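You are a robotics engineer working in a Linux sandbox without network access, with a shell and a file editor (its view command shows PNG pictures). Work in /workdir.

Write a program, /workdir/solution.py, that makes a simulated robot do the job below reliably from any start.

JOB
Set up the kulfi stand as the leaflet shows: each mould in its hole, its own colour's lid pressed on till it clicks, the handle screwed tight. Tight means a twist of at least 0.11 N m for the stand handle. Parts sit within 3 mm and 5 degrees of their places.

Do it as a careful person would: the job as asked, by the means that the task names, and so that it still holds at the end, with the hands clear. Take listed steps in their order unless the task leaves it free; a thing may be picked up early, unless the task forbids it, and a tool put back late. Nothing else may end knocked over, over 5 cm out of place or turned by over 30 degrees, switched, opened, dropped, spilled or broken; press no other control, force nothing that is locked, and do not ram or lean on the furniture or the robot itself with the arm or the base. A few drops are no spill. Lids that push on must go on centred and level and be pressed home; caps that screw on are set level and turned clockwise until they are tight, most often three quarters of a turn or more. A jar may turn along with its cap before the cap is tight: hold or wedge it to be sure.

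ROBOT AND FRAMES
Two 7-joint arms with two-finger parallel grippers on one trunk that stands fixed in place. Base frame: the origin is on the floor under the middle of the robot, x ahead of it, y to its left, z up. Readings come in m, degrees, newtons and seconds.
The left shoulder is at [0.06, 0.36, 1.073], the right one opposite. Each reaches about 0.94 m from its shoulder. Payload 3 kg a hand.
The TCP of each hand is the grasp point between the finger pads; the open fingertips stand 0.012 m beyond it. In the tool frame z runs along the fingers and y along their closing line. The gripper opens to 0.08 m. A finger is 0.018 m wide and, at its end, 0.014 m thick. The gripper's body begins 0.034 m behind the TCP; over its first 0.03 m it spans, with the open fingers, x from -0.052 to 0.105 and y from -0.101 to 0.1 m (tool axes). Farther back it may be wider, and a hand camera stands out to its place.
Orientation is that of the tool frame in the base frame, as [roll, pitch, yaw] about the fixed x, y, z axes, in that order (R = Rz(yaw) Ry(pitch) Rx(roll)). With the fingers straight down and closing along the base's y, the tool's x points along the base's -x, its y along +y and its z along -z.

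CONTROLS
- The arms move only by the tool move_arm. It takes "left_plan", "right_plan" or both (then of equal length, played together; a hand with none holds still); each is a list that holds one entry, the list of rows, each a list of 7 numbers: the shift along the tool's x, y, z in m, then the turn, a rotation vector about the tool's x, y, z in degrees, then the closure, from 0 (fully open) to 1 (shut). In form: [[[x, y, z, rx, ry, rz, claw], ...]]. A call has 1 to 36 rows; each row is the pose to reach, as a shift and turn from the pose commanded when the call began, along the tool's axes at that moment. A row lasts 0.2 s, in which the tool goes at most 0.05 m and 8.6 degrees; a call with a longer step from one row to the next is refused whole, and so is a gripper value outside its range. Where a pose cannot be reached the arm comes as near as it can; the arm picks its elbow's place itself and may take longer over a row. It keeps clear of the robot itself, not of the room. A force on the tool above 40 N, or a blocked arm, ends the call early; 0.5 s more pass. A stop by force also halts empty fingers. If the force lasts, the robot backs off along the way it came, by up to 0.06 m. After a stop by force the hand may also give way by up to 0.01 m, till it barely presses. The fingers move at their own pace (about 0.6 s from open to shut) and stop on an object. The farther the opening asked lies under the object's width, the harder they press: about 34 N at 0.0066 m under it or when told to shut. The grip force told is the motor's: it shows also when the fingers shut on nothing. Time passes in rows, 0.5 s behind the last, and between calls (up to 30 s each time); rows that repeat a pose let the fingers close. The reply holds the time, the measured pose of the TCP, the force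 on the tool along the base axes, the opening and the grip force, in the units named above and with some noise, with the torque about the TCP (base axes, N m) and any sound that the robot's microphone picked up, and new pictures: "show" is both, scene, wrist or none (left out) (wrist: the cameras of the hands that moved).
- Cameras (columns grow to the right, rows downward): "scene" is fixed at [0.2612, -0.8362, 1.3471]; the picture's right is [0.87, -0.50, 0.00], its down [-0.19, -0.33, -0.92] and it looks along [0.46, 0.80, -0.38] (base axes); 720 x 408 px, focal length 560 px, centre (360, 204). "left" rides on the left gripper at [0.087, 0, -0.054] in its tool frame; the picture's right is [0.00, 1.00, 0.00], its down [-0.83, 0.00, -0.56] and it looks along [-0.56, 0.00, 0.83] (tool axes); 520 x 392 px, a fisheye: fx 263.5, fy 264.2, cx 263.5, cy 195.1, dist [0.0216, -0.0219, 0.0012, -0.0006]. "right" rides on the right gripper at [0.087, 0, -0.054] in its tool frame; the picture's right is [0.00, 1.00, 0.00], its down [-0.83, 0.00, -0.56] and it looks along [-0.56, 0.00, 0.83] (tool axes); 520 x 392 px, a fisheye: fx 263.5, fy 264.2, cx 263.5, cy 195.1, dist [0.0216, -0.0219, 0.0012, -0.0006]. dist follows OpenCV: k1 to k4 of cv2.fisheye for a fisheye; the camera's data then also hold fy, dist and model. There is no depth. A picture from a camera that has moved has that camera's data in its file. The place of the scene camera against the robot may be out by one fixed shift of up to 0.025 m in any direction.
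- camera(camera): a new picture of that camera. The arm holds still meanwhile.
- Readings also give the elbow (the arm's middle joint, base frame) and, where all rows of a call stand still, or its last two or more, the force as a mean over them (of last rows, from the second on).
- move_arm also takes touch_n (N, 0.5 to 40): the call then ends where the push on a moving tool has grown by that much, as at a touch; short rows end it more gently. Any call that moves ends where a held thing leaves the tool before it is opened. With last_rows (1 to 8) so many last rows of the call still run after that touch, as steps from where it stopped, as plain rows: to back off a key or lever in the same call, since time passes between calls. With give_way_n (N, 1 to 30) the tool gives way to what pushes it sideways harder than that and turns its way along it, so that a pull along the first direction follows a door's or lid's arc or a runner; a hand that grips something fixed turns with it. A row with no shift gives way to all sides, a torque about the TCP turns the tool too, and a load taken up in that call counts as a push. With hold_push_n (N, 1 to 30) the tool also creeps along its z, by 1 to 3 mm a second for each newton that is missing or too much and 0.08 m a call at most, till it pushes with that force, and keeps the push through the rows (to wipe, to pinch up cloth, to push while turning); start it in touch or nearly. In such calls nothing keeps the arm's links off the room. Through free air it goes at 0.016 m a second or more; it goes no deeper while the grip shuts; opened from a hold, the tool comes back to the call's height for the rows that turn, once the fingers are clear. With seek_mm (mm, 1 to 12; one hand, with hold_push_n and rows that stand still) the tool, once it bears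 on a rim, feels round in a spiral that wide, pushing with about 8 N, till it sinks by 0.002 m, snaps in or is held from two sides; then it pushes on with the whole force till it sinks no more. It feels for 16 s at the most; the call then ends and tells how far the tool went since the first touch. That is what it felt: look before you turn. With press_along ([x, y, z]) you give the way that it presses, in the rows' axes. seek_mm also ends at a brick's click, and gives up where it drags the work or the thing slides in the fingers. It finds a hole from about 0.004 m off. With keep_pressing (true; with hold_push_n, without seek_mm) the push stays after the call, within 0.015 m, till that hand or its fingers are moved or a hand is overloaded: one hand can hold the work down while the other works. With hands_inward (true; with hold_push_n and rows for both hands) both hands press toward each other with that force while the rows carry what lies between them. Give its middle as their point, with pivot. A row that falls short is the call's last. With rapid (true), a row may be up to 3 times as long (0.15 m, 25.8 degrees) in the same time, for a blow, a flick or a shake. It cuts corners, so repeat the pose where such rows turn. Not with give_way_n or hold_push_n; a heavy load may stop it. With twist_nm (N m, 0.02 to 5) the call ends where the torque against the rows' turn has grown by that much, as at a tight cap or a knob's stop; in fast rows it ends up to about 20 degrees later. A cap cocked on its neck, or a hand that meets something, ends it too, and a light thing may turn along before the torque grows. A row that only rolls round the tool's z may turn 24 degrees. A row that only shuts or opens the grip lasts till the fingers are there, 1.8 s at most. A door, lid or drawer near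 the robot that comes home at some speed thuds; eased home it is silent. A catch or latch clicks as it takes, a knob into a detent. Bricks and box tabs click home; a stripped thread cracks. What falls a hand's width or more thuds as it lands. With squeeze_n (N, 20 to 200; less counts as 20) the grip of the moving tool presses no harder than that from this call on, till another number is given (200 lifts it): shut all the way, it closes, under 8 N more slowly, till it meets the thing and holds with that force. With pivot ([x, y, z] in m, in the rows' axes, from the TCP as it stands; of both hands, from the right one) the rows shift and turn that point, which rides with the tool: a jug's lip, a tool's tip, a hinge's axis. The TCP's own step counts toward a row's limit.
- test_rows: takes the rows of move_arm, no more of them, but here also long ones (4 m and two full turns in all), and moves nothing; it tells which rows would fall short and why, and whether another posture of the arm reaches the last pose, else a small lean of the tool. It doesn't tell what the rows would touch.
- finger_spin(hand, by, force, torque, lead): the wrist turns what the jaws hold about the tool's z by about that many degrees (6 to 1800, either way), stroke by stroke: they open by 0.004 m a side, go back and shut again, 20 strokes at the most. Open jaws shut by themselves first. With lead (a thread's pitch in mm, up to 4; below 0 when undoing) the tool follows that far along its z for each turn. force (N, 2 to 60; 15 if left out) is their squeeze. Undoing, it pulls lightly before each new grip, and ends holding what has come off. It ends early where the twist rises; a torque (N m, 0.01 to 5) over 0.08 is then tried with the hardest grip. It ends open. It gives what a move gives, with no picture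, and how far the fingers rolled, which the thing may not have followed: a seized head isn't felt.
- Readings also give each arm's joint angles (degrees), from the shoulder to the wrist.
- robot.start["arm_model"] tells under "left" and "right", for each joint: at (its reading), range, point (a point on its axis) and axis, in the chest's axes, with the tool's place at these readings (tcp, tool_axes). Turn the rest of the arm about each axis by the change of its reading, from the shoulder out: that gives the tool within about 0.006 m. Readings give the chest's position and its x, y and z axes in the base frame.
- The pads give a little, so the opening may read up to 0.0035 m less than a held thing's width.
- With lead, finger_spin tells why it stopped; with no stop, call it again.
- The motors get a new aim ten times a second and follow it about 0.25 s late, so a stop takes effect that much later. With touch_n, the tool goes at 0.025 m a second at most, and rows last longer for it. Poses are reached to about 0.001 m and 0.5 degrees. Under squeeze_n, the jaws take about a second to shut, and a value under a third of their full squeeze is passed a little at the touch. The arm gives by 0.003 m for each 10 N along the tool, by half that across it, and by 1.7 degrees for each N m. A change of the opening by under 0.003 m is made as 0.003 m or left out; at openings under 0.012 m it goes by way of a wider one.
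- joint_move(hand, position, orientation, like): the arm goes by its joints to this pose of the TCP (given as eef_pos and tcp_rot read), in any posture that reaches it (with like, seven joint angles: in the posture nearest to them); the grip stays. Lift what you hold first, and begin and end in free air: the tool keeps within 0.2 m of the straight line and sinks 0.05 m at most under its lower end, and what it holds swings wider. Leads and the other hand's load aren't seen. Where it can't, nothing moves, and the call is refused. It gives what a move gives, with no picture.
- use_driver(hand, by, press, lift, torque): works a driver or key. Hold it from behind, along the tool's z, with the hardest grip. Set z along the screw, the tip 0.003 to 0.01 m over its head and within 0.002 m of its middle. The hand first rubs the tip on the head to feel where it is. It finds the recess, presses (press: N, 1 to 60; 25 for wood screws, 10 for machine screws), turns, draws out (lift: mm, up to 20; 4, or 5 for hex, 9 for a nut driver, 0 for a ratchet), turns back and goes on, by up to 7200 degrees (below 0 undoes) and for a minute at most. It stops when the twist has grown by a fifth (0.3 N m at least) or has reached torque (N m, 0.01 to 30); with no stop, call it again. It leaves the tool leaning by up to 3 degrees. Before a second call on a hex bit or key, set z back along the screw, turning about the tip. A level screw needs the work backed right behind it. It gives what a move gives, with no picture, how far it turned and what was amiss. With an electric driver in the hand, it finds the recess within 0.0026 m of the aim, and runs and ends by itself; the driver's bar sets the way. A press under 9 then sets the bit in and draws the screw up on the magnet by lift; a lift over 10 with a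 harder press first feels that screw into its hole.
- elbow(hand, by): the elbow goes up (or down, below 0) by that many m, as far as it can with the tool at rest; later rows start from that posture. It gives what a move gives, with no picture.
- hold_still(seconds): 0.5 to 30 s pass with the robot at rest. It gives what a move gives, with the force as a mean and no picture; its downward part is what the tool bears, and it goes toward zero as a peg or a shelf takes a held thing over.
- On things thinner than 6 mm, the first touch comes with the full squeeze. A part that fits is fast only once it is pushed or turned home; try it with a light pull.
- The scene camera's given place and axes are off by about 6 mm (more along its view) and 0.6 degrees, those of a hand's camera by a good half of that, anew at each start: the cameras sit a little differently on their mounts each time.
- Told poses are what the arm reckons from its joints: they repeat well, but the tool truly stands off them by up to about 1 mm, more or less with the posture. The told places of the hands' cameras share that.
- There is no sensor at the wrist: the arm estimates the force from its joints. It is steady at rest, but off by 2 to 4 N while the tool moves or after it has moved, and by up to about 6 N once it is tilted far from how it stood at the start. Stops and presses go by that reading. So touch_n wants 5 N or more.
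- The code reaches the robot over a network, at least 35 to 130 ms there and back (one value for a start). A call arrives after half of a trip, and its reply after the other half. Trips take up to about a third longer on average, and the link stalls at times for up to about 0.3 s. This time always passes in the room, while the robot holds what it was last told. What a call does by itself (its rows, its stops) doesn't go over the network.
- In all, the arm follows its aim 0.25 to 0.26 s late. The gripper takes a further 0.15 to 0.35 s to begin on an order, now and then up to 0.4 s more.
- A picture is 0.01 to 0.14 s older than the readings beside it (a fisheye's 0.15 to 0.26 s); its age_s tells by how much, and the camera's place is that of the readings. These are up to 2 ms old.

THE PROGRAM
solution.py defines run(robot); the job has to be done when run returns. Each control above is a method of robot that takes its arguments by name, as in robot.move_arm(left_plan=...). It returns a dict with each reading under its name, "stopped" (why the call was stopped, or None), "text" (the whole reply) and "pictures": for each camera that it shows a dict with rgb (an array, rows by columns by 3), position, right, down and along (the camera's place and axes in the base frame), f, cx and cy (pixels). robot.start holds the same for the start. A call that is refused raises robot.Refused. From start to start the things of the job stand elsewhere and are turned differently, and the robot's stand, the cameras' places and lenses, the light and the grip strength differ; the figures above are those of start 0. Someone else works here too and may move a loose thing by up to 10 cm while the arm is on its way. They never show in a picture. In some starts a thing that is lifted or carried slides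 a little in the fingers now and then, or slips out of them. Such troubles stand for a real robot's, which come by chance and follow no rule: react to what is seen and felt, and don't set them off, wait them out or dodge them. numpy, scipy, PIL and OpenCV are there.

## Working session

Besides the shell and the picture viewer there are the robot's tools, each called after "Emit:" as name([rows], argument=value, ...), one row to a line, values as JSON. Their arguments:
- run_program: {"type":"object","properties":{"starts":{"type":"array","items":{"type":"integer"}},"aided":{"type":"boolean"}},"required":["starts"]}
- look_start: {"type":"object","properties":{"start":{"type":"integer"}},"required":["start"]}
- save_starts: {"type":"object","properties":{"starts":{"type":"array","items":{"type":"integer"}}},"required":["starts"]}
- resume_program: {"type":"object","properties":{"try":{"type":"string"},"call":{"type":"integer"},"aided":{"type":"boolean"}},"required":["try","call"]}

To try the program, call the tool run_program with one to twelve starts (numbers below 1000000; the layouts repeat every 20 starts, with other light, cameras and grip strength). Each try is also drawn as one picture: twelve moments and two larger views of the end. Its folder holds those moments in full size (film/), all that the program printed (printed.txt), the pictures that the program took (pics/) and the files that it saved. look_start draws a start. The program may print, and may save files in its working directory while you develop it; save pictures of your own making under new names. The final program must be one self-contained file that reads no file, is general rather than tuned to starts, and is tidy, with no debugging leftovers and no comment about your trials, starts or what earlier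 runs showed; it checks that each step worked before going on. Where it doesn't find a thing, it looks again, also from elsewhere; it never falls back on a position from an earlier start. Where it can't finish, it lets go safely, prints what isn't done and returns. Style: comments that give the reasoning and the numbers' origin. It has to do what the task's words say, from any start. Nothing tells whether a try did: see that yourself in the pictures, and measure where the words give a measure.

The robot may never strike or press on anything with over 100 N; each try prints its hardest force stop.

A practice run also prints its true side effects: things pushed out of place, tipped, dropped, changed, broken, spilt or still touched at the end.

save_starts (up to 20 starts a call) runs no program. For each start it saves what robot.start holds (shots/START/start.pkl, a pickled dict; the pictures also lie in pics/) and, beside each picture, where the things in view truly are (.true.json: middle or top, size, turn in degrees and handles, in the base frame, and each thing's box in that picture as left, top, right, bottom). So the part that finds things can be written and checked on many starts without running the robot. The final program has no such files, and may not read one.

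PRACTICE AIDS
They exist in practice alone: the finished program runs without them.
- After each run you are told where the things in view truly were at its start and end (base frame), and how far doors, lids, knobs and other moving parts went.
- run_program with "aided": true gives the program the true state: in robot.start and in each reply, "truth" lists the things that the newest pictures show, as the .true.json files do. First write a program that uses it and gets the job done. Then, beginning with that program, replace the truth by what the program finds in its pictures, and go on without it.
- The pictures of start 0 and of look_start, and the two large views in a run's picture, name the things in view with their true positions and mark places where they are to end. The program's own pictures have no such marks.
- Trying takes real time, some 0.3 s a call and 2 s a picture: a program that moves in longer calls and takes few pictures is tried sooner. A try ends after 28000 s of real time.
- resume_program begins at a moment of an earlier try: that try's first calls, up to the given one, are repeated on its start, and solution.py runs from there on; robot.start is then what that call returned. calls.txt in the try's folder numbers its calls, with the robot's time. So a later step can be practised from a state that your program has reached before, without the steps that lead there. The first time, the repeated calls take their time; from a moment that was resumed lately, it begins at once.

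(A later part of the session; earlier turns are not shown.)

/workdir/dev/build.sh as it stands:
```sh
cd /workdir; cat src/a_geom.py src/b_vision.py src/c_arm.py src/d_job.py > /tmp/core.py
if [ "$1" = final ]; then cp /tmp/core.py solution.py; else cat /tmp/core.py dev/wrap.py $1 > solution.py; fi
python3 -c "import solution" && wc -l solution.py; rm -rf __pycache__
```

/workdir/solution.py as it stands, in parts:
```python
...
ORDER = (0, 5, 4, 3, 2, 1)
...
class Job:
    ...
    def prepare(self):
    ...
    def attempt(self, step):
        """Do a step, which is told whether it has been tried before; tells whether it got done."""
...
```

Emit:
run_program(starts=[1252,1273,1294,1315,1336,1357,1378,1399,1420,1441,1462,1483])

```text
start 1252: the program ran to its end; ended at 616 s after 296 calls; force stops 0; side effects: none; picture: runs/027_start1252/film.png
truly, at the start (base frame, m): kulfi stand middle [0.597, -0.02, 0.907], turned -13.0 degrees; green kulfi mould middle [0.682, 0.31, 0.882], turned -88.0 degrees; orange kulfi mould middle [0.682, 0.23, 0.882], turned -88.0 degrees; pink kulfi mould middle [0.682, 0.15, 0.882], turned -88.0 degrees; green kulfi mould middle [0.682, -0.27, 0.882], turned -88.0 degrees; orange kulfi mould middle [0.682, -0.35, 0.882], turned -88.0 degrees; pink kulfi mould middle [0.682, -0.19, 0.882], turned -88.0 degrees; green mould lid middle [0.578, 0.15, 0.873], turned 180.0 degrees; orange mould lid middle [0.578, 0.31, 0.873], turned -180.0 degrees; pink mould lid middle [0.578, 0.23, 0.873], turned 180.0 degrees; green mould lid middle [0.578, -0.27, 0.873], turned 180.0 degrees; orange mould lid middle [0.578, -0.35, 0.873], turned 180.0 degrees; pink mould lid middle [0.578, -0.19, 0.873], turned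 -180.0 degrees; stand handle middle [0.629, -0.455, 0.902], turned -176.0 degrees; blue tray middle [0.64, 0.23, 0.866], turned -90.0 degrees; grey tray middle [0.64, -0.27, 0.866], turned -90.0 degrees
truly, at the end (base frame, m): kulfi stand middle [0.597, -0.019, 0.907], turned -17.0 degrees; green kulfi mould middle [0.611, -0.077, 0.916], turned 126.0 degrees; orange kulfi mould middle [0.655, -0.036, 0.916], turned 172.0 degrees; pink kulfi mould middle [0.553, -0.06, 0.916], turned 128.0 degrees; green kulfi mould middle [0.583, 0.04, 0.916], turned 101.0 degrees; orange kulfi mould middle [0.54, -0.002, 0.916], turned 62.0 degrees; pink kulfi mould middle [0.64, 0.022, 0.916], turned 71.0 degrees; green mould lid middle [0.583, 0.04, 0.955], turned -137.0 degrees; orange mould lid middle [0.54, -0.002, 0.955], turned 88.0 degrees; pink mould lid middle [0.64, 0.022, 0.955], turned 142.0 degrees; green mould lid middle [0.611, -0.077, 0.955], turned -158.0 degrees; orange mould lid middle [0.655, -0.036, 0.955], turned -112.0 degrees; pink mould lid middle [0.553, -0.06, 0.955], turned 105.0 degrees; stand handle middle [0.597, -0.019, 0.98], turned -143.0 degrees; kitchen scale tare button middle [0.564, 0.425, 0.879], slid to -0.0 (shut 0.0, open 0.002); blue tray middle [0.64, 0.23, 0.866], turned -90.0 degrees
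truly, parts that move: kitchen scale tare button slides from 0 (shut) to 2 (open) mm: -0 at the start, -0 to -0 on the way, -0 at the end
The kulfi stand is set up.

start 1273: the program ran to its end; ended at 661 s after 303 calls; force stops 0; side effects: none; picture: runs/027_start1273/film.png
truly, at the start (base frame, m): kulfi stand middle [0.636, -0.032, 0.907], turned -89.0 degrees; green kulfi mould middle [0.683, 0.31, 0.882], turned -88.0 degrees; orange kulfi mould middle [0.683, 0.23, 0.882], turned -88.0 degrees; pink kulfi mould middle [0.683, 0.15, 0.882], turned -88.0 degrees; green kulfi mould middle [0.682, -0.27, 0.882], turned -88.0 degrees; orange kulfi mould middle [0.682, -0.35, 0.882], turned -88.0 degrees; pink kulfi mould middle [0.682, -0.19, 0.882], turned -88.0 degrees; green mould lid middle [0.578, 0.15, 0.873], turned 180.0 degrees; orange mould lid middle [0.578, 0.31, 0.873], turned 180.0 degrees; pink mould lid middle [0.578, 0.23, 0.873], turned 180.0 degrees; green mould lid middle [0.578, -0.27, 0.873], turned 180.0 degrees; orange mould lid middle [0.578, -0.35, 0.873], turned 180.0 degrees; pink mould lid middle [0.578, -0.19, 0.873], turned 180.0 degrees; stand handle middle [0.628, -0.478, 0.902], turned -177.0 degrees; grey tray middle [0.64, -0.27, 0.866], turned -90.0 degrees; kitchen scale tare button middle [0.564, 0.425, 0.879], slid to -0.0 (shut 0.0, open 0.002)
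truly, at the end (base frame, m): kulfi stand middle [0.635, -0.029, 0.907], turned -94.0 degrees; green kulfi mould middle [0.63, -0.089, 0.916], turned 128.0 degrees; orange kulfi mould middle [0.685, -0.063, 0.916], turned 148.0 degrees; pink kulfi mould middle [0.688, -0.002, 0.916], turned 131.0 degrees; green kulfi mould middle [0.638, 0.031, 0.916], turned 85.0 degrees; orange kulfi mould middle [0.584, 0.004, 0.916], turned 51.0 degrees; pink kulfi mould middle [0.581, -0.055, 0.916], turned 61.0 degrees; green mould lid middle [0.638, 0.031, 0.955], turned -179.0 degrees; orange mould lid middle [0.584, 0.004, 0.955], turned 71.0 degrees; pink mould lid middle [0.581, -0.055, 0.955], turned 131.0 degrees; green mould lid middle [0.63, -0.089, 0.955], turned -153.0 degrees; orange mould lid middle [0.685, -0.063, 0.955], turned -129.0 degrees; pink mould lid middle [0.688, -0.002, 0.955], turned 95.0 degrees; stand handle middle [0.635, -0.029, 0.98], turned -151.0 degrees; blue tray middle [0.64, 0.23, 0.866], turned -90.0 degrees; grey tray middle [0.64, -0.27, 0.866], turned -90.0 degrees
truly, parts that move: kitchen scale tare button slides from 0 (shut) to 2 (open) mm: -0 at the start, -0 to -0 on the way, -0 at the end
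Setback: the right hand missed the pink lid.
The kulfi stand is set up.

start 1294: the program ran to its end; ended at 664 s after 312 calls; force stops 0; side effects: none; picture: runs/027_start1294/film.png
truly, at the start (base frame, m): kulfi stand middle [0.645, 0.08, 0.907], turned -90.0 degrees; green kulfi mould middle [0.674, 0.399, 0.882], turned -90.0 degrees; orange kulfi mould middle [0.671, 0.319, 0.882], turned -90.0 degrees; pink kulfi mould middle [0.668, 0.24, 0.882], turned -90.0 degrees; green kulfi mould middle [0.68, -0.158, 0.882], turned -86.0 degrees; orange kulfi mould middle [0.682, -0.238, 0.882], turned -86.0 degrees; pink kulfi mould middle [0.678, -0.078, 0.882], turned -86.0 degrees; green mould lid middle [0.563, 0.244, 0.873], turned 178.0 degrees; orange mould lid middle [0.57, 0.404, 0.873], turned 178.0 degrees; pink mould lid middle [0.567, 0.324, 0.873], turned 178.0 degrees; green mould lid middle [0.575, -0.16, 0.873], turned -179.0 degrees; orange mould lid middle [0.577, -0.24, 0.873], turned -179.0 degrees; pink mould lid middle [0.573, -0.08, 0.873], turned -179.0 degrees; stand handle middle [0.665, -0.344, 0.902], turned 173.0 degrees; blue tray middle [0.629, 0.321, 0.866], turned -92.0 degrees; grey tray middle [0.637, -0.159, 0.866], turned -89.0 degrees
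truly, at the end (base frame, m): kulfi stand middle [0.645, 0.079, 0.907], turned -93.0 degrees; green kulfi mould middle [0.642, 0.02, 0.916], turned 137.0 degrees; orange kulfi mould middle [0.596, 0.112, 0.916], turned 148.0 degrees; pink kulfi mould middle [0.592, 0.052, 0.916], turned 112.0 degrees; green kulfi mould middle [0.649, 0.138, 0.916], turned 85.0 degrees; orange kulfi mould middle [0.695, 0.047, 0.916], turned 55.0 degrees; pink kulfi mould middle [0.698, 0.107, 0.916], turned 71.0 degrees; green mould lid middle [0.649, 0.138, 0.955], turned 180.0 degrees; orange mould lid middle [0.695, 0.047, 0.955], turned -131.0 degrees; pink mould lid middle [0.698, 0.107, 0.955], turned 113.0 degrees; green mould lid middle [0.642, 0.02, 0.955], turned -168.0 degrees; orange mould lid middle [0.596, 0.112, 0.955], turned -132.0 degrees; pink mould lid middle [0.592, 0.052, 0.955], turned -90.0 degrees; stand handle middle [0.645, 0.079, 0.98], turned -171.0 degrees; blue tray middle [0.628, 0.318, 0.866], turned -93.0 degrees; grey tray middle [0.635, -0.159, 0.866], turned -89.0 degrees
truly, parts that move: kitchen scale tare button slides from 0 (shut) to 2 (open) mm: -0 at the start, -0 to -0 on the way, -0 at the end
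Setback: the right hand missed the pink mould.
The kulfi stand is set up.

start 1315: the program ran to its end; ended at 719 s after 348 calls; force stops 0; side effects: none; picture: runs/027_start1315/film.png
truly, at the start (base frame, m): kulfi stand middle [0.63, -0.02, 0.907], turned -87.0 degrees; green kulfi mould middle [0.67, 0.295, 0.882], turned -88.0 degrees; orange kulfi mould middle [0.669, 0.215, 0.882], turned -88.0 degrees; pink kulfi mould middle [0.668, 0.135, 0.882], turned -88.0 degrees; green kulfi mould middle [0.68, -0.281, 0.882], turned -87.0 degrees; orange kulfi mould middle [0.681, -0.36, 0.882], turned -87.0 degrees; pink kulfi mould middle [0.68, -0.201, 0.882], turned -87.0 degrees; green mould lid middle [0.563, 0.137, 0.873], turned 179.0 degrees; orange mould lid middle [0.566, 0.297, 0.873], turned 179.0 degrees; pink mould lid middle [0.564, 0.217, 0.873], turned 179.0 degrees; green mould lid middle [0.576, -0.281, 0.873], turned -180.0 degrees; orange mould lid middle [0.576, -0.361, 0.873], turned -180.0 degrees; pink mould lid middle [0.575, -0.201, 0.873], turned -180.0 degrees; stand handle middle [0.673, -0.481, 0.902], turned -173.0 degrees; blue tray middle [0.626, 0.216, 0.866], turned -91.0 degrees; kitchen scale tare button middle [0.564, 0.425, 0.879], slid to -0.0 (shut 0.0, open 0.002)
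truly, at the end (base frame, m): kulfi stand middle [0.63, -0.019, 0.907], turned -91.0 degrees; green kulfi mould middle [0.628, -0.079, 0.916], turned 129.0 degrees; orange kulfi mould middle [0.681, -0.05, 0.916], turned 156.0 degrees; pink kulfi mould middle [0.576, -0.047, 0.916], turned 108.0 degrees; green kulfi mould middle [0.63, 0.041, 0.916], turned 87.0 degrees; orange kulfi mould middle [0.578, 0.012, 0.916], turned 51.0 degrees; pink kulfi mould middle [0.682, 0.01, 0.916], turned 72.0 degrees; green mould lid middle [0.63, 0.041, 0.955], turned -173.0 degrees; orange mould lid middle [0.578, 0.012, 0.955], turned 70.0 degrees; pink mould lid middle [0.682, 0.01, 0.955], turned 130.0 degrees; green mould lid middle [0.628, -0.079, 0.955], turned -166.0 degrees; orange mould lid middle [0.681, -0.05, 0.955], turned -130.0 degrees; pink mould lid middle [0.576, -0.047, 0.955], turned 118.0 degrees; stand handle middle [0.63, -0.019, 0.98], turned -145.0 degrees; grey tray middle [0.637, -0.283, 0.866], turned -89.0 degrees; blue tray middle [0.625, 0.211, 0.866], turned -91.0 degrees
truly, parts that move: kitchen scale tare button slides from 0 (shut) to 2 (open) mm: -0 at the start, -0 to -0 on the way, -0 at the end
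Setback: the left hand missed the pink mould.
Setback: the right hand missed the orange lid.
The kulfi stand is set up.

start 1336: the program ran to its end; ended at 607 s after 288 calls; force stops 0; side effects: none; picture: runs/027_start1336/film.png
truly, at the start (base frame, m): kulfi stand middle [0.699, -0.136, 0.907], turned -93.0 degrees; green kulfi mould middle [0.727, 0.211, 0.882], turned -88.0 degrees; orange kulfi mould middle [0.726, 0.131, 0.882], turned -88.0 degrees; pink kulfi mould middle [0.725, 0.051, 0.882], turned -88.0 degrees; green kulfi mould middle [0.715, -0.375, 0.882], turned -88.0 degrees; orange kulfi mould middle [0.715, -0.455, 0.882], turned -88.0 degrees; pink kulfi mould middle [0.715, -0.295, 0.882], turned -88.0 degrees; green mould lid middle [0.62, 0.053, 0.873], turned 179.0 degrees; orange mould lid middle [0.623, 0.213, 0.873], turned 179.0 degrees; pink mould lid middle [0.621, 0.133, 0.873], turned 179.0 degrees; green mould lid middle [0.611, -0.375, 0.873], turned 180.0 degrees; orange mould lid middle [0.611, -0.455, 0.873], turned 180.0 degrees; pink mould lid middle [0.611, -0.295, 0.873], turned 180.0 degrees; stand handle middle [0.694, -0.565, 0.902], turned -167.0 degrees; kitchen scale tare button middle [0.614, 0.325, 0.879], slid to -0.0 (shut 0.0, open 0.002); blue tray middle [0.683, 0.132, 0.866], turned -91.0 degrees
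truly, at the end (base frame, m): kulfi stand middle [0.695, -0.136, 0.907], turned -91.0 degrees; green kulfi mould middle [0.693, -0.195, 0.916], turned 125.0 degrees; orange kulfi mould middle [0.746, -0.167, 0.916], turned 154.0 degrees; pink kulfi mould middle [0.747, -0.107, 0.916], turned 131.0 degrees; green kulfi mould middle [0.697, -0.076, 0.916], turned 88.0 degrees; orange kulfi mould middle [0.644, -0.105, 0.916], turned 49.0 degrees; pink kulfi mould middle [0.642, -0.164, 0.916], turned 82.0 degrees; green mould lid middle [0.697, -0.076, 0.955], turned 167.0 degrees; orange mould lid middle [0.644, -0.105, 0.955], turned 72.0 degrees; pink mould lid middle [0.642, -0.164, 0.955], turned 132.0 degrees; green mould lid middle [0.693, -0.195, 0.955], turned -166.0 degrees; orange mould lid middle [0.746, -0.167, 0.955], turned -131.0 degrees; pink mould lid middle [0.747, -0.107, 0.955], turned 124.0 degrees; stand handle middle [0.695, -0.136, 0.98], turned -143.0 degrees; blue tray middle [0.683, 0.132, 0.866], turned -91.0 degrees; grey tray middle [0.673, -0.373, 0.866], turned -90.0 degrees
truly, parts that move: kitchen scale tare button slides from 0 (shut) to 2 (open) mm: -0 at the start, -0 to -0 on the way, -0 at the end
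The kulfi stand is set up.

start 1357: the program ran to its end; ended at 609 s after 289 calls; force stops 0; side effects: none; picture: runs/027_start1357/film.png
truly, at the start (base frame, m): kulfi stand middle [0.633, 0.074, 0.907], turned -81.0 degrees; green kulfi mould middle [0.672, 0.417, 0.882], turned -86.0 degrees; orange kulfi mould middle [0.675, 0.337, 0.882], turned -86.0 degrees; pink kulfi mould middle [0.678, 0.257, 0.882], turned -86.0 degrees; green kulfi mould middle [0.679, -0.182, 0.882], turned -86.0 degrees; orange kulfi mould middle [0.681, -0.262, 0.882], turned -86.0 degrees; pink kulfi mould middle [0.677, -0.102, 0.882], turned -86.0 degrees; green mould lid middle [0.573, 0.253, 0.873], turned -178.0 degrees; orange mould lid middle [0.568, 0.413, 0.873], turned -178.0 degrees; pink mould lid middle [0.571, 0.333, 0.873], turned -178.0 degrees; green mould lid middle [0.575, -0.184, 0.873], turned -179.0 degrees; orange mould lid middle [0.577, -0.264, 0.873], turned -179.0 degrees; pink mould lid middle [0.573, -0.104, 0.873], turned -179.0 degrees; stand handle middle [0.605, -0.361, 0.902], turned 180.0 degrees; grey tray middle [0.637, -0.183, 0.866], turned -89.0 degrees; blue tray middle [0.633, 0.335, 0.866], turned -88.0 degrees
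truly, at the end (base frame, m): kulfi stand middle [0.629, 0.073, 0.907], turned -85.0 degrees; green kulfi mould middle [0.634, 0.013, 0.916], turned 136.0 degrees; orange kulfi mould middle [0.576, 0.099, 0.916], turned 157.0 degrees; pink kulfi mould middle [0.58, 0.039, 0.916], turned 120.0 degrees; green kulfi mould middle [0.625, 0.132, 0.916], turned 94.0 degrees; orange kulfi mould middle [0.683, 0.047, 0.916], turned 67.0 degrees; pink kulfi mould middle [0.679, 0.106, 0.916], turned 82.0 degrees; green mould lid middle [0.625, 0.132, 0.955], turned -169.0 degrees; orange mould lid middle [0.683, 0.047, 0.955], turned 77.0 degrees; pink mould lid middle [0.679, 0.106, 0.955], turned 137.0 degrees; green mould lid middle [0.634, 0.013, 0.955], turned -160.0 degrees; orange mould lid middle [0.576, 0.099, 0.955], turned -112.0 degrees; pink mould lid middle [0.58, 0.039, 0.955], turned 122.0 degrees; stand handle middle [0.629, 0.073, 0.98], turned -151.0 degrees; blue tray middle [0.633, 0.335, 0.866], turned -88.0 degrees; grey tray middle [0.637, -0.183, 0.866], turned -89.0 degrees
truly, parts that move: kitchen scale tare button slides from 0 (shut) to 2 (open) mm: -0 at the start, -0 to -0 on the way, -0 at the end
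The kulfi stand is set up.

start 1378: the program ran to its end; ended at 622 s after 289 calls; force stops 0; side effects: none; picture: runs/027_start1378/film.png
truly, at the start (base frame, m): kulfi stand middle [0.623, -0.121, 0.907], turned -88.0 degrees; green kulfi mould middle [0.675, 0.22, 0.882], turned -86.0 degrees; orange kulfi mould middle [0.678, 0.14, 0.882], turned -86.0 degrees; pink kulfi mould middle [0.68, 0.06, 0.882], turned -86.0 degrees; green kulfi mould middle [0.682, -0.37, 0.882], turned -88.0 degrees; orange kulfi mould middle [0.682, -0.45, 0.882], turned -88.0 degrees; pink kulfi mould middle [0.682, -0.29, 0.882], turned -88.0 degrees; green mould lid middle [0.576, 0.056, 0.873], turned -178.0 degrees; orange mould lid middle [0.571, 0.216, 0.873], turned -178.0 degrees; pink mould lid middle [0.573, 0.136, 0.873], turned -178.0 degrees; green mould lid middle [0.578, -0.37, 0.873], turned 180.0 degrees; orange mould lid middle [0.578, -0.45, 0.873], turned 180.0 degrees; pink mould lid middle [0.578, -0.29, 0.873], turned -180.0 degrees; stand handle middle [0.627, -0.572, 0.902], turned -153.0 degrees; blue tray middle [0.635, 0.138, 0.866], turned -88.0 degrees; kitchen scale tare button middle [0.564, 0.325, 0.879], slid to -0.0 (shut 0.0, open 0.002)
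truly, at the end (base frame, m): kulfi stand middle [0.621, -0.124, 0.907], turned -95.0 degrees; green kulfi mould middle [0.614, -0.183, 0.916], turned 115.0 degrees; orange kulfi mould middle [0.669, -0.159, 0.916], turned 153.0 degrees; pink kulfi mould middle [0.675, -0.1, 0.916], turned 122.0 degrees; green kulfi mould middle [0.626, -0.064, 0.916], turned 84.0 degrees; orange kulfi mould middle [0.571, -0.09, 0.916], turned 49.0 degrees; pink kulfi mould middle [0.566, -0.149, 0.916], turned 55.0 degrees; green mould lid middle [0.626, -0.064, 0.955], turned -175.0 degrees; orange mould lid middle [0.571, -0.09, 0.955], turned 71.0 degrees; pink mould lid middle [0.566, -0.149, 0.955], turned 132.0 degrees; green mould lid middle [0.614, -0.183, 0.955], turned -171.0 degrees; orange mould lid middle [0.669, -0.159, 0.955], turned -135.0 degrees; pink mould lid middle [0.675, -0.1, 0.955], turned 95.0 degrees; stand handle middle [0.621, -0.124, 0.98], turned -133.0 degrees; blue tray middle [0.635, 0.138, 0.866], turned -88.0 degrees; kitchen scale tare button middle [0.564, 0.325, 0.879], slid to -0.0 (shut 0.0, open 0.002)
truly, parts that move: kitchen scale tare button slides from 0 (shut) to 2 (open) mm: -0 at the start, -0 to -0 on the way, -0 at the end
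The kulfi stand is set up.

start 1399: the program ran to its end; ended at 627 s after 299 calls; force stops 0; side effects: none; picture: runs/027_start1399/film.png
truly, at the start (base frame, m): kulfi stand middle [0.633, 0.081, 0.907], turned -85.0 degrees; green kulfi mould middle [0.667, 0.421, 0.882], turned -87.0 degrees; orange kulfi mould middle [0.668, 0.341, 0.882], turned -87.0 degrees; pink kulfi mould middle [0.669, 0.261, 0.882], turned -87.0 degrees; green kulfi mould middle [0.671, -0.181, 0.882], turned -87.0 degrees; orange kulfi mould middle [0.671, -0.261, 0.882], turned -87.0 degrees; pink kulfi mould middle [0.67, -0.101, 0.882], turned -87.0 degrees; green mould lid middle [0.565, 0.259, 0.873], turned -179.0 degrees; orange mould lid middle [0.563, 0.419, 0.873], turned -179.0 degrees; pink mould lid middle [0.564, 0.339, 0.873], turned -179.0 degrees; green mould lid middle [0.566, -0.182, 0.873], turned -180.0 degrees; orange mould lid middle [0.567, -0.262, 0.873], turned -180.0 degrees; pink mould lid middle [0.566, -0.102, 0.873], turned -180.0 degrees; stand handle middle [0.637, -0.372, 0.902], turned 171.0 degrees; grey tray middle [0.628, -0.182, 0.866], turned -90.0 degrees; blue tray middle [0.626, 0.34, 0.866], turned -89.0 degrees
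truly, at the end (base frame, m): kulfi stand middle [0.63, 0.083, 0.907], turned -82.0 degrees; green kulfi mould middle [0.637, 0.024, 0.916], turned 143.0 degrees; orange kulfi mould middle [0.575, 0.105, 0.916], turned 157.0 degrees; pink kulfi mould middle [0.583, 0.046, 0.916], turned 122.0 degrees; green kulfi mould middle [0.622, 0.142, 0.916], turned 97.0 degrees; orange kulfi mould middle [0.685, 0.059, 0.916], turned 67.0 degrees; pink kulfi mould middle [0.677, 0.118, 0.916], turned 84.0 degrees; green mould lid middle [0.622, 0.142, 0.955], turned -168.0 degrees; orange mould lid middle [0.685, 0.059, 0.955], turned -118.0 degrees; pink mould lid middle [0.677, 0.118, 0.955], turned 137.0 degrees; green mould lid middle [0.637, 0.024, 0.955], turned -158.0 degrees; orange mould lid middle [0.575, 0.105, 0.955], turned -122.0 degrees; pink mould lid middle [0.583, 0.046, 0.955], turned -76.0 degrees; stand handle middle [0.63, 0.083, 0.98], turned -148.0 degrees; grey tray middle [0.628, -0.182, 0.866], turned -90.0 degrees; blue tray middle [0.626, 0.34, 0.866], turned -89.0 degrees
truly, parts that move: kitchen scale tare button slides from 0 (shut) to 2 (open) mm: -0 at the start, -0 to -0 on the way, -0 at the end
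The kulfi stand is set up.

start 1420: the program ran to its end; ended at 599 s after 287 calls; force stops 0; side effects: none; picture: runs/027_start1420/film.png
truly, at the start (base frame, m): kulfi stand middle [0.744, -0.002, 0.907], turned -90.0 degrees; green kulfi mould middle [0.782, 0.31, 0.882], turned -88.0 degrees; orange kulfi mould middle [0.782, 0.23, 0.882], turned -88.0 degrees; pink kulfi mould middle [0.782, 0.15, 0.882], turned -88.0 degrees; green kulfi mould middle [0.772, -0.273, 0.882], turned -87.0 degrees; orange kulfi mould middle [0.773, -0.353, 0.882], turned -87.0 degrees; pink kulfi mould middle [0.772, -0.193, 0.882], turned -87.0 degrees; green mould lid middle [0.678, 0.15, 0.873], turned 180.0 degrees; orange mould lid middle [0.678, 0.31, 0.873], turned -180.0 degrees; pink mould lid middle [0.678, 0.23, 0.873], turned 180.0 degrees; green mould lid middle [0.668, -0.274, 0.873], turned -180.0 degrees; orange mould lid middle [0.668, -0.354, 0.873], turned -180.0 degrees; pink mould lid middle [0.668, -0.194, 0.873], turned -180.0 degrees; stand handle middle [0.764, -0.475, 0.902], turned -178.0 degrees; grey tray middle [0.73, -0.274, 0.866], turned -90.0 degrees; blue tray middle [0.74, 0.23, 0.866], turned -90.0 degrees
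truly, at the end (base frame, m): kulfi stand middle [0.744, 0.0, 0.907], turned -96.0 degrees; green kulfi mould middle [0.737, -0.058, 0.916], turned 126.0 degrees; orange kulfi mould middle [0.792, -0.034, 0.916], turned 150.0 degrees; pink kulfi mould middle [0.689, -0.024, 0.916], turned 79.0 degrees; green kulfi mould middle [0.749, 0.06, 0.916], turned 86.0 degrees; orange kulfi mould middle [0.694, 0.036, 0.916], turned 50.0 degrees; pink kulfi mould middle [0.798, 0.025, 0.916], turned 73.0 degrees; green mould lid middle [0.749, 0.06, 0.955], turned -171.0 degrees; orange mould lid middle [0.694, 0.036, 0.955], turned 57.0 degrees; pink mould lid middle [0.798, 0.025, 0.955], turned 124.0 degrees; green mould lid middle [0.737, -0.058, 0.955], turned -161.0 degrees; orange mould lid middle [0.792, -0.034, 0.955], turned -135.0 degrees; pink mould lid middle [0.689, -0.024, 0.955], turned 129.0 degrees; stand handle middle [0.744, 0.0, 0.98], turned -154.0 degrees; grey tray middle [0.73, -0.274, 0.866], turned -90.0 degrees; blue tray middle [0.74, 0.23, 0.866], turned -90.0 degrees
truly, parts that move: kitchen scale tare button slides from 0 (shut) to 2 (open) mm: -0 at the start, -0 to -0 on the way, -0 at the end
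The kulfi stand is set up.

start 1441: the program ran to its end; ended at 633 s after 296 calls; force stops 0; side effects: none; picture: runs/027_start1441/film.png
truly, at the start (base frame, m): kulfi stand middle [0.741, 0.087, 0.907], turned -82.0 degrees; green kulfi mould middle [0.782, 0.41, 0.882], turned -88.0 degrees; orange kulfi mould middle [0.782, 0.33, 0.882], turned -88.0 degrees; pink kulfi mould middle [0.782, 0.25, 0.882], turned -88.0 degrees; green kulfi mould middle [0.782, -0.17, 0.882], turned -88.0 degrees; orange kulfi mould middle [0.782, -0.25, 0.882], turned -88.0 degrees; pink kulfi mould middle [0.782, -0.09, 0.882], turned -88.0 degrees; green mould lid middle [0.678, 0.25, 0.873], turned 180.0 degrees; orange mould lid middle [0.678, 0.41, 0.873], turned -180.0 degrees; pink mould lid middle [0.678, 0.33, 0.873], turned 180.0 degrees; green mould lid middle [0.678, -0.17, 0.873], turned 180.0 degrees; orange mould lid middle [0.678, -0.25, 0.873], turned 180.0 degrees; pink mould lid middle [0.678, -0.09, 0.873], turned -180.0 degrees; stand handle middle [0.714, -0.354, 0.902], turned -153.0 degrees; grey tray middle [0.74, -0.17, 0.866], turned -90.0 degrees; blue tray middle [0.74, 0.33, 0.866], turned -90.0 degrees
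truly, at the end (base frame, m): kulfi stand middle [0.74, 0.086, 0.907], turned -87.0 degrees; green kulfi mould middle [0.744, 0.027, 0.916], turned 131.0 degrees; orange kulfi mould middle [0.686, 0.114, 0.916], turned 156.0 degrees; pink kulfi mould middle [0.689, 0.054, 0.916], turned 115.0 degrees; green kulfi mould middle [0.736, 0.147, 0.916], turned 94.0 degrees; orange kulfi mould middle [0.793, 0.059, 0.916], turned 65.0 degrees; pink kulfi mould middle [0.79, 0.119, 0.916], turned 98.0 degrees; green mould lid middle [0.736, 0.147, 0.955], turned -169.0 degrees; orange mould lid middle [0.793, 0.059, 0.955], turned 67.0 degrees; pink mould lid middle [0.79, 0.119, 0.955], turned 134.0 degrees; green mould lid middle [0.744, 0.027, 0.955], turned -160.0 degrees; orange mould lid middle [0.686, 0.114, 0.955], turned -104.0 degrees; pink mould lid middle [0.689, 0.054, 0.955], turned 123.0 degrees; stand handle middle [0.74, 0.086, 0.98], turned -124.0 degrees; grey tray middle [0.74, -0.17, 0.866], turned -90.0 degrees; blue tray middle [0.74, 0.33, 0.866], turned -90.0 degrees
truly, parts that move: kitchen scale tare button slides from 0 (shut) to 2 (open) mm: -0 at the start, -0 to -0 on the way, -0 at the end
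The kulfi stand is set up.

start 1462: the program ran to its end; ended at 630 s after 289 calls; force stops 0; side effects: none; picture: runs/027_start1462/film.png
truly, at the start (base frame, m): kulfi stand middle [0.62, -0.008, 0.907], turned -86.0 degrees; green kulfi mould middle [0.683, 0.31, 0.882], turned -88.0 degrees; orange kulfi mould middle [0.683, 0.23, 0.882], turned -88.0 degrees; pink kulfi mould middle [0.683, 0.15, 0.882], turned -88.0 degrees; green kulfi mould middle [0.676, -0.263, 0.882], turned -89.0 degrees; orange kulfi mould middle [0.673, -0.342, 0.882], turned -89.0 degrees; pink kulfi mould middle [0.679, -0.183, 0.882], turned -89.0 degrees; green mould lid middle [0.578, 0.15, 0.873], turned 180.0 degrees; orange mould lid middle [0.578, 0.31, 0.873], turned 180.0 degrees; pink mould lid middle [0.578, 0.23, 0.873], turned 180.0 degrees; green mould lid middle [0.571, -0.259, 0.873], turned 178.0 degrees; orange mould lid middle [0.569, -0.339, 0.873], turned 178.0 degrees; pink mould lid middle [0.574, -0.179, 0.873], turned 178.0 degrees; stand handle middle [0.65, -0.441, 0.902], turned -179.0 degrees; blue tray middle [0.64, 0.23, 0.866], turned -90.0 degrees; grey tray middle [0.633, -0.261, 0.866], turned -92.0 degrees
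truly, at the end (base frame, m): kulfi stand middle [0.622, -0.005, 0.907], turned -90.0 degrees; green kulfi mould middle [0.621, -0.064, 0.916], turned 131.0 degrees; orange kulfi mould middle [0.673, -0.034, 0.916], turned 157.0 degrees; pink kulfi mould middle [0.569, -0.035, 0.916], turned 111.0 degrees; green kulfi mould middle [0.622, 0.054, 0.916], turned 91.0 degrees; orange kulfi mould middle [0.57, 0.024, 0.916], turned 55.0 degrees; pink kulfi mould middle [0.674, 0.024, 0.916], turned 73.0 degrees; green mould lid middle [0.622, 0.054, 0.955], turned -153.0 degrees; orange mould lid middle [0.57, 0.024, 0.955], turned 76.0 degrees; pink mould lid middle [0.674, 0.024, 0.955], turned 131.0 degrees; green mould lid middle [0.621, -0.064, 0.955], turned -167.0 degrees; orange mould lid middle [0.673, -0.034, 0.955], turned -131.0 degrees; pink mould lid middle [0.569, -0.035, 0.955], turned 109.0 degrees; stand handle middle [0.622, -0.005, 0.98], turned -153.0 degrees; kitchen scale tare button middle [0.564, 0.425, 0.879], slid to -0.0 (shut 0.0, open 0.002); grey tray middle [0.634, -0.261, 0.866], turned -92.0 degrees
truly, parts that move: kitchen scale tare button slides from 0 (shut) to 2 (open) mm: -0 at the start, -0 to -0 on the way, -0 at the end
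The kulfi stand is set up.

start 1483: the program ran to its end; ended at 656 s after 309 calls; force stops 0; side effects: none; picture: runs/027_start1483/film.png
truly, at the start (base frame, m): kulfi stand middle [0.682, -0.051, 0.907], turned -90.0 degrees; green kulfi mould middle [0.733, 0.26, 0.882], turned -88.0 degrees; orange kulfi mould middle [0.733, 0.18, 0.882], turned -88.0 degrees; pink kulfi mould middle [0.733, 0.1, 0.882], turned -88.0 degrees; green kulfi mould middle [0.732, -0.32, 0.882], turned -88.0 degrees; orange kulfi mould middle [0.732, -0.4, 0.882], turned -88.0 degrees; pink kulfi mould middle [0.732, -0.24, 0.882], turned -88.0 degrees; green mould lid middle [0.628, 0.1, 0.873], turned 180.0 degrees; orange mould lid middle [0.628, 0.26, 0.873], turned 180.0 degrees; pink mould lid middle [0.628, 0.18, 0.873], turned 180.0 degrees; green mould lid middle [0.628, -0.32, 0.873], turned 180.0 degrees; orange mould lid middle [0.628, -0.4, 0.873], turned 180.0 degrees; pink mould lid middle [0.628, -0.24, 0.873], turned 180.0 degrees; stand handle middle [0.685, -0.527, 0.902], turned 164.0 degrees; blue tray middle [0.69, 0.18, 0.866], turned -90.0 degrees; grey tray middle [0.69, -0.32, 0.866], turned -90.0 degrees
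truly, at the end (base frame, m): kulfi stand middle [0.683, -0.049, 0.907], turned -97.0 degrees; green kulfi mould middle [0.676, -0.108, 0.916], turned 120.0 degrees; orange kulfi mould middle [0.731, -0.085, 0.916], turned 149.0 degrees; pink kulfi mould middle [0.739, -0.026, 0.916], turned 123.0 degrees; green kulfi mould middle [0.691, 0.01, 0.916], turned 81.0 degrees; orange kulfi mould middle [0.636, -0.012, 0.916], turned 46.0 degrees; pink kulfi mould middle [0.627, -0.072, 0.916], turned 63.0 degrees; green mould lid middle [0.691, 0.01, 0.955], turned -169.0 degrees; orange mould lid middle [0.636, -0.012, 0.955], turned 65.0 degrees; pink mould lid middle [0.627, -0.072, 0.955], turned 126.0 degrees; green mould lid middle [0.676, -0.108, 0.955], turned -174.0 degrees; orange mould lid middle [0.731, -0.085, 0.955], turned -135.0 degrees; pink mould lid middle [0.739, -0.026, 0.955], turned 111.0 degrees; stand handle middle [0.683, -0.049, 0.98], turned -175.0 degrees; kitchen scale tare button middle [0.614, 0.375, 0.879], slid to -0.0 (shut 0.0, open 0.002); grey tray middle [0.69, -0.32, 0.866], turned -90.0 degrees
truly, parts that move: kitchen scale tare button slides from 0 (shut) to 2 (open) mm: -0 at the start, -0 to -0 on the way, -0 at the end
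The kulfi stand is set up.
```

View /workdir/runs/027_start1252/film.png

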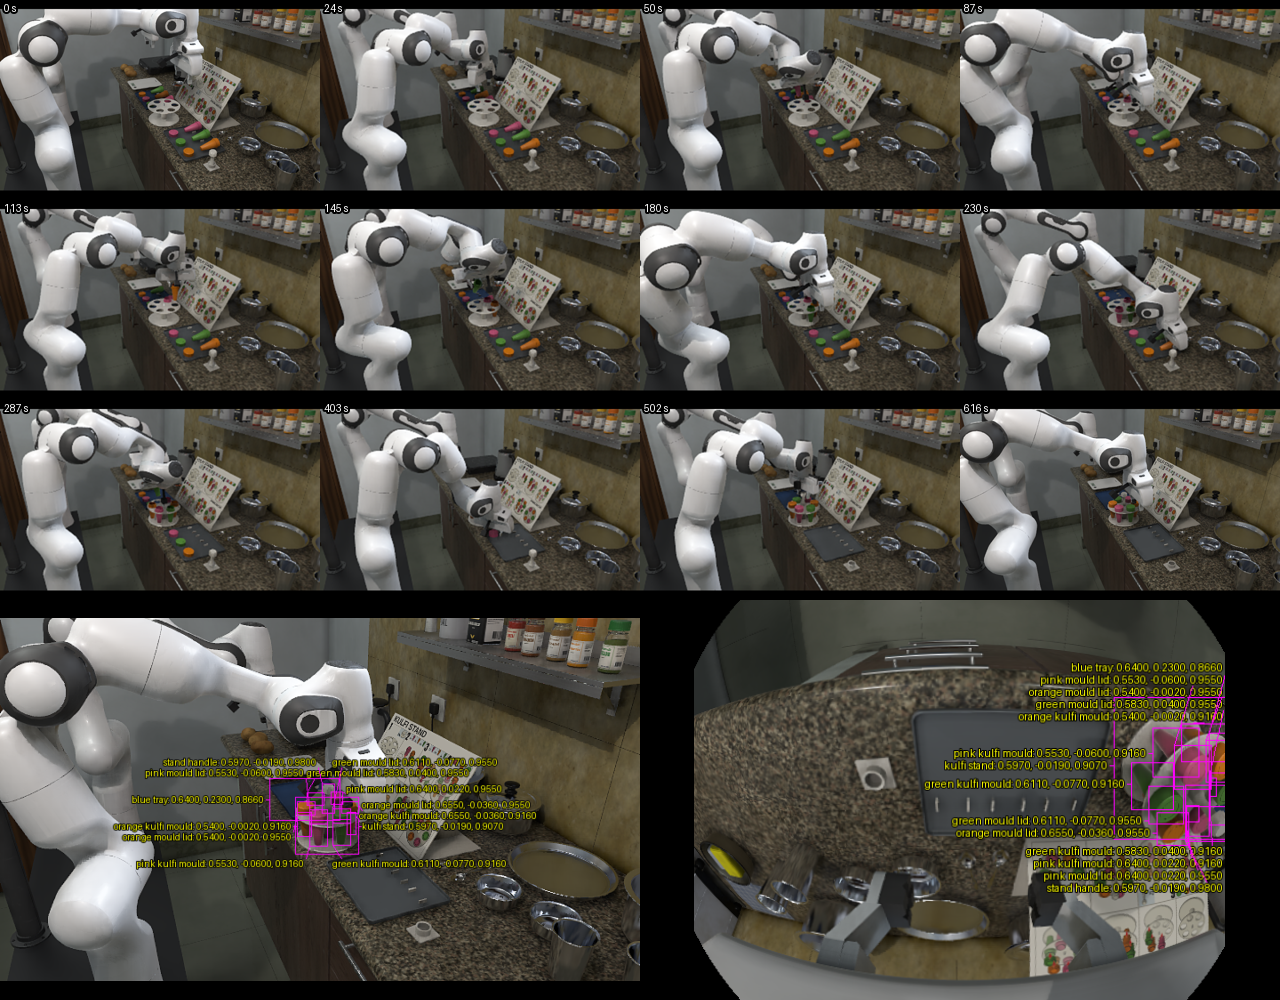

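```bash
cd /workdir && ls runs/027_start1252/pics | grep png | head -12 | tr '\n' ' '; python3 - <<'E'
import cv2,glob,numpy as np
rows=[]
for s in ('027_start1252','027_start1420'):
    fs=sorted(glob.glob(f'/workdir/runs/{s}/pics/0*_*.png'))
    fs=[f for f in fs if 4<=int(f.split('/')[-1][:3])<=13][:4]
    rows.append(np.hstack([cv2.resize(cv2.imread(f)[::-1,::-1][60:360,110:410],(400,400),interpolation=cv2.INTER_CUBIC) for f in fs]))
cv2.imwrite('/workdir/v/st.png',np.vstack(rows))
E
```

```text
000_left.png 000_right.png 000_scene.png 001_left.png 002_right.png 004_left.png 006_left.png 007_left.png 010_right.png 012_right.png 013_right.png 016_left.png 
```

View /workdir/v/st.png

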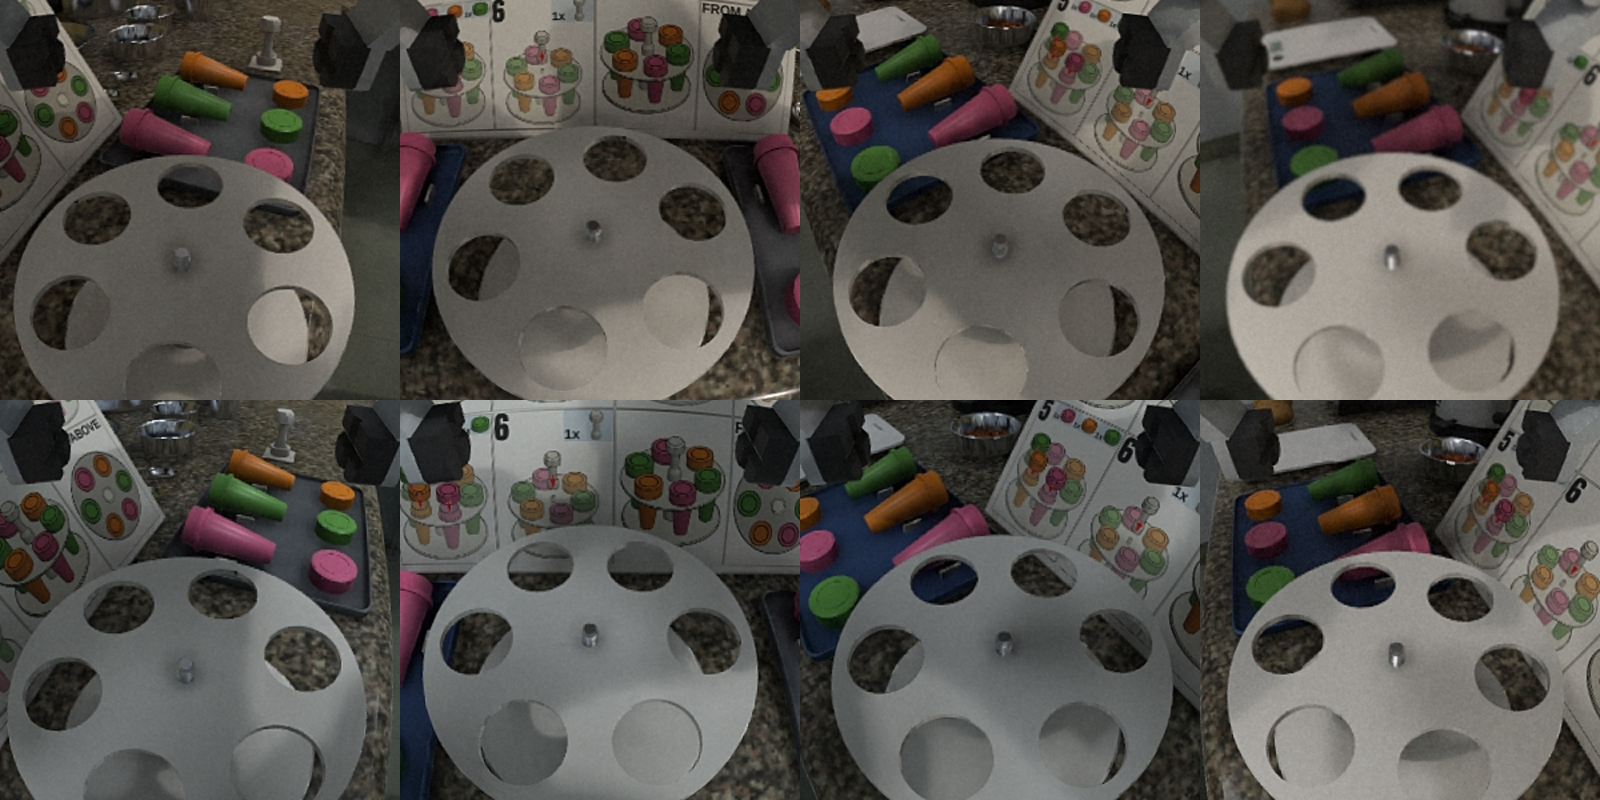

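```bash
cd /workdir && cp solution.py /tmp/final_v7.py && cat > dev/only_pink.py <<'E'

# ======================= development: stop once both pink moulds are in
def _work(self):
    self.attempt(lambda again: self.prepare())
    for hole in ORDER[:4]: self.attempt(partial(self.fill,"mould",hole))
Job.work=_work
Job.not_done=lambda s:['rest']
E
sh dev/build.sh dev/only_pink.py; grep -H "missed the pink mould" runs/*/printed.txt | sed 's/runs\///; s/\/printed.txt//'
```

```text
1511 solution.py
011_start48:43 Setback: the right hand missed the pink mould.
018_start300:60 Setback: the left hand missed the pink mould.
024_start1147:Setback: the right hand missed the pink mould.
024_start1168:Setback: the left hand missed the pink mould.
027_start1294:Setback: the right hand missed the pink mould.
027_start1315:Setback: the left hand missed the pink mould.
```

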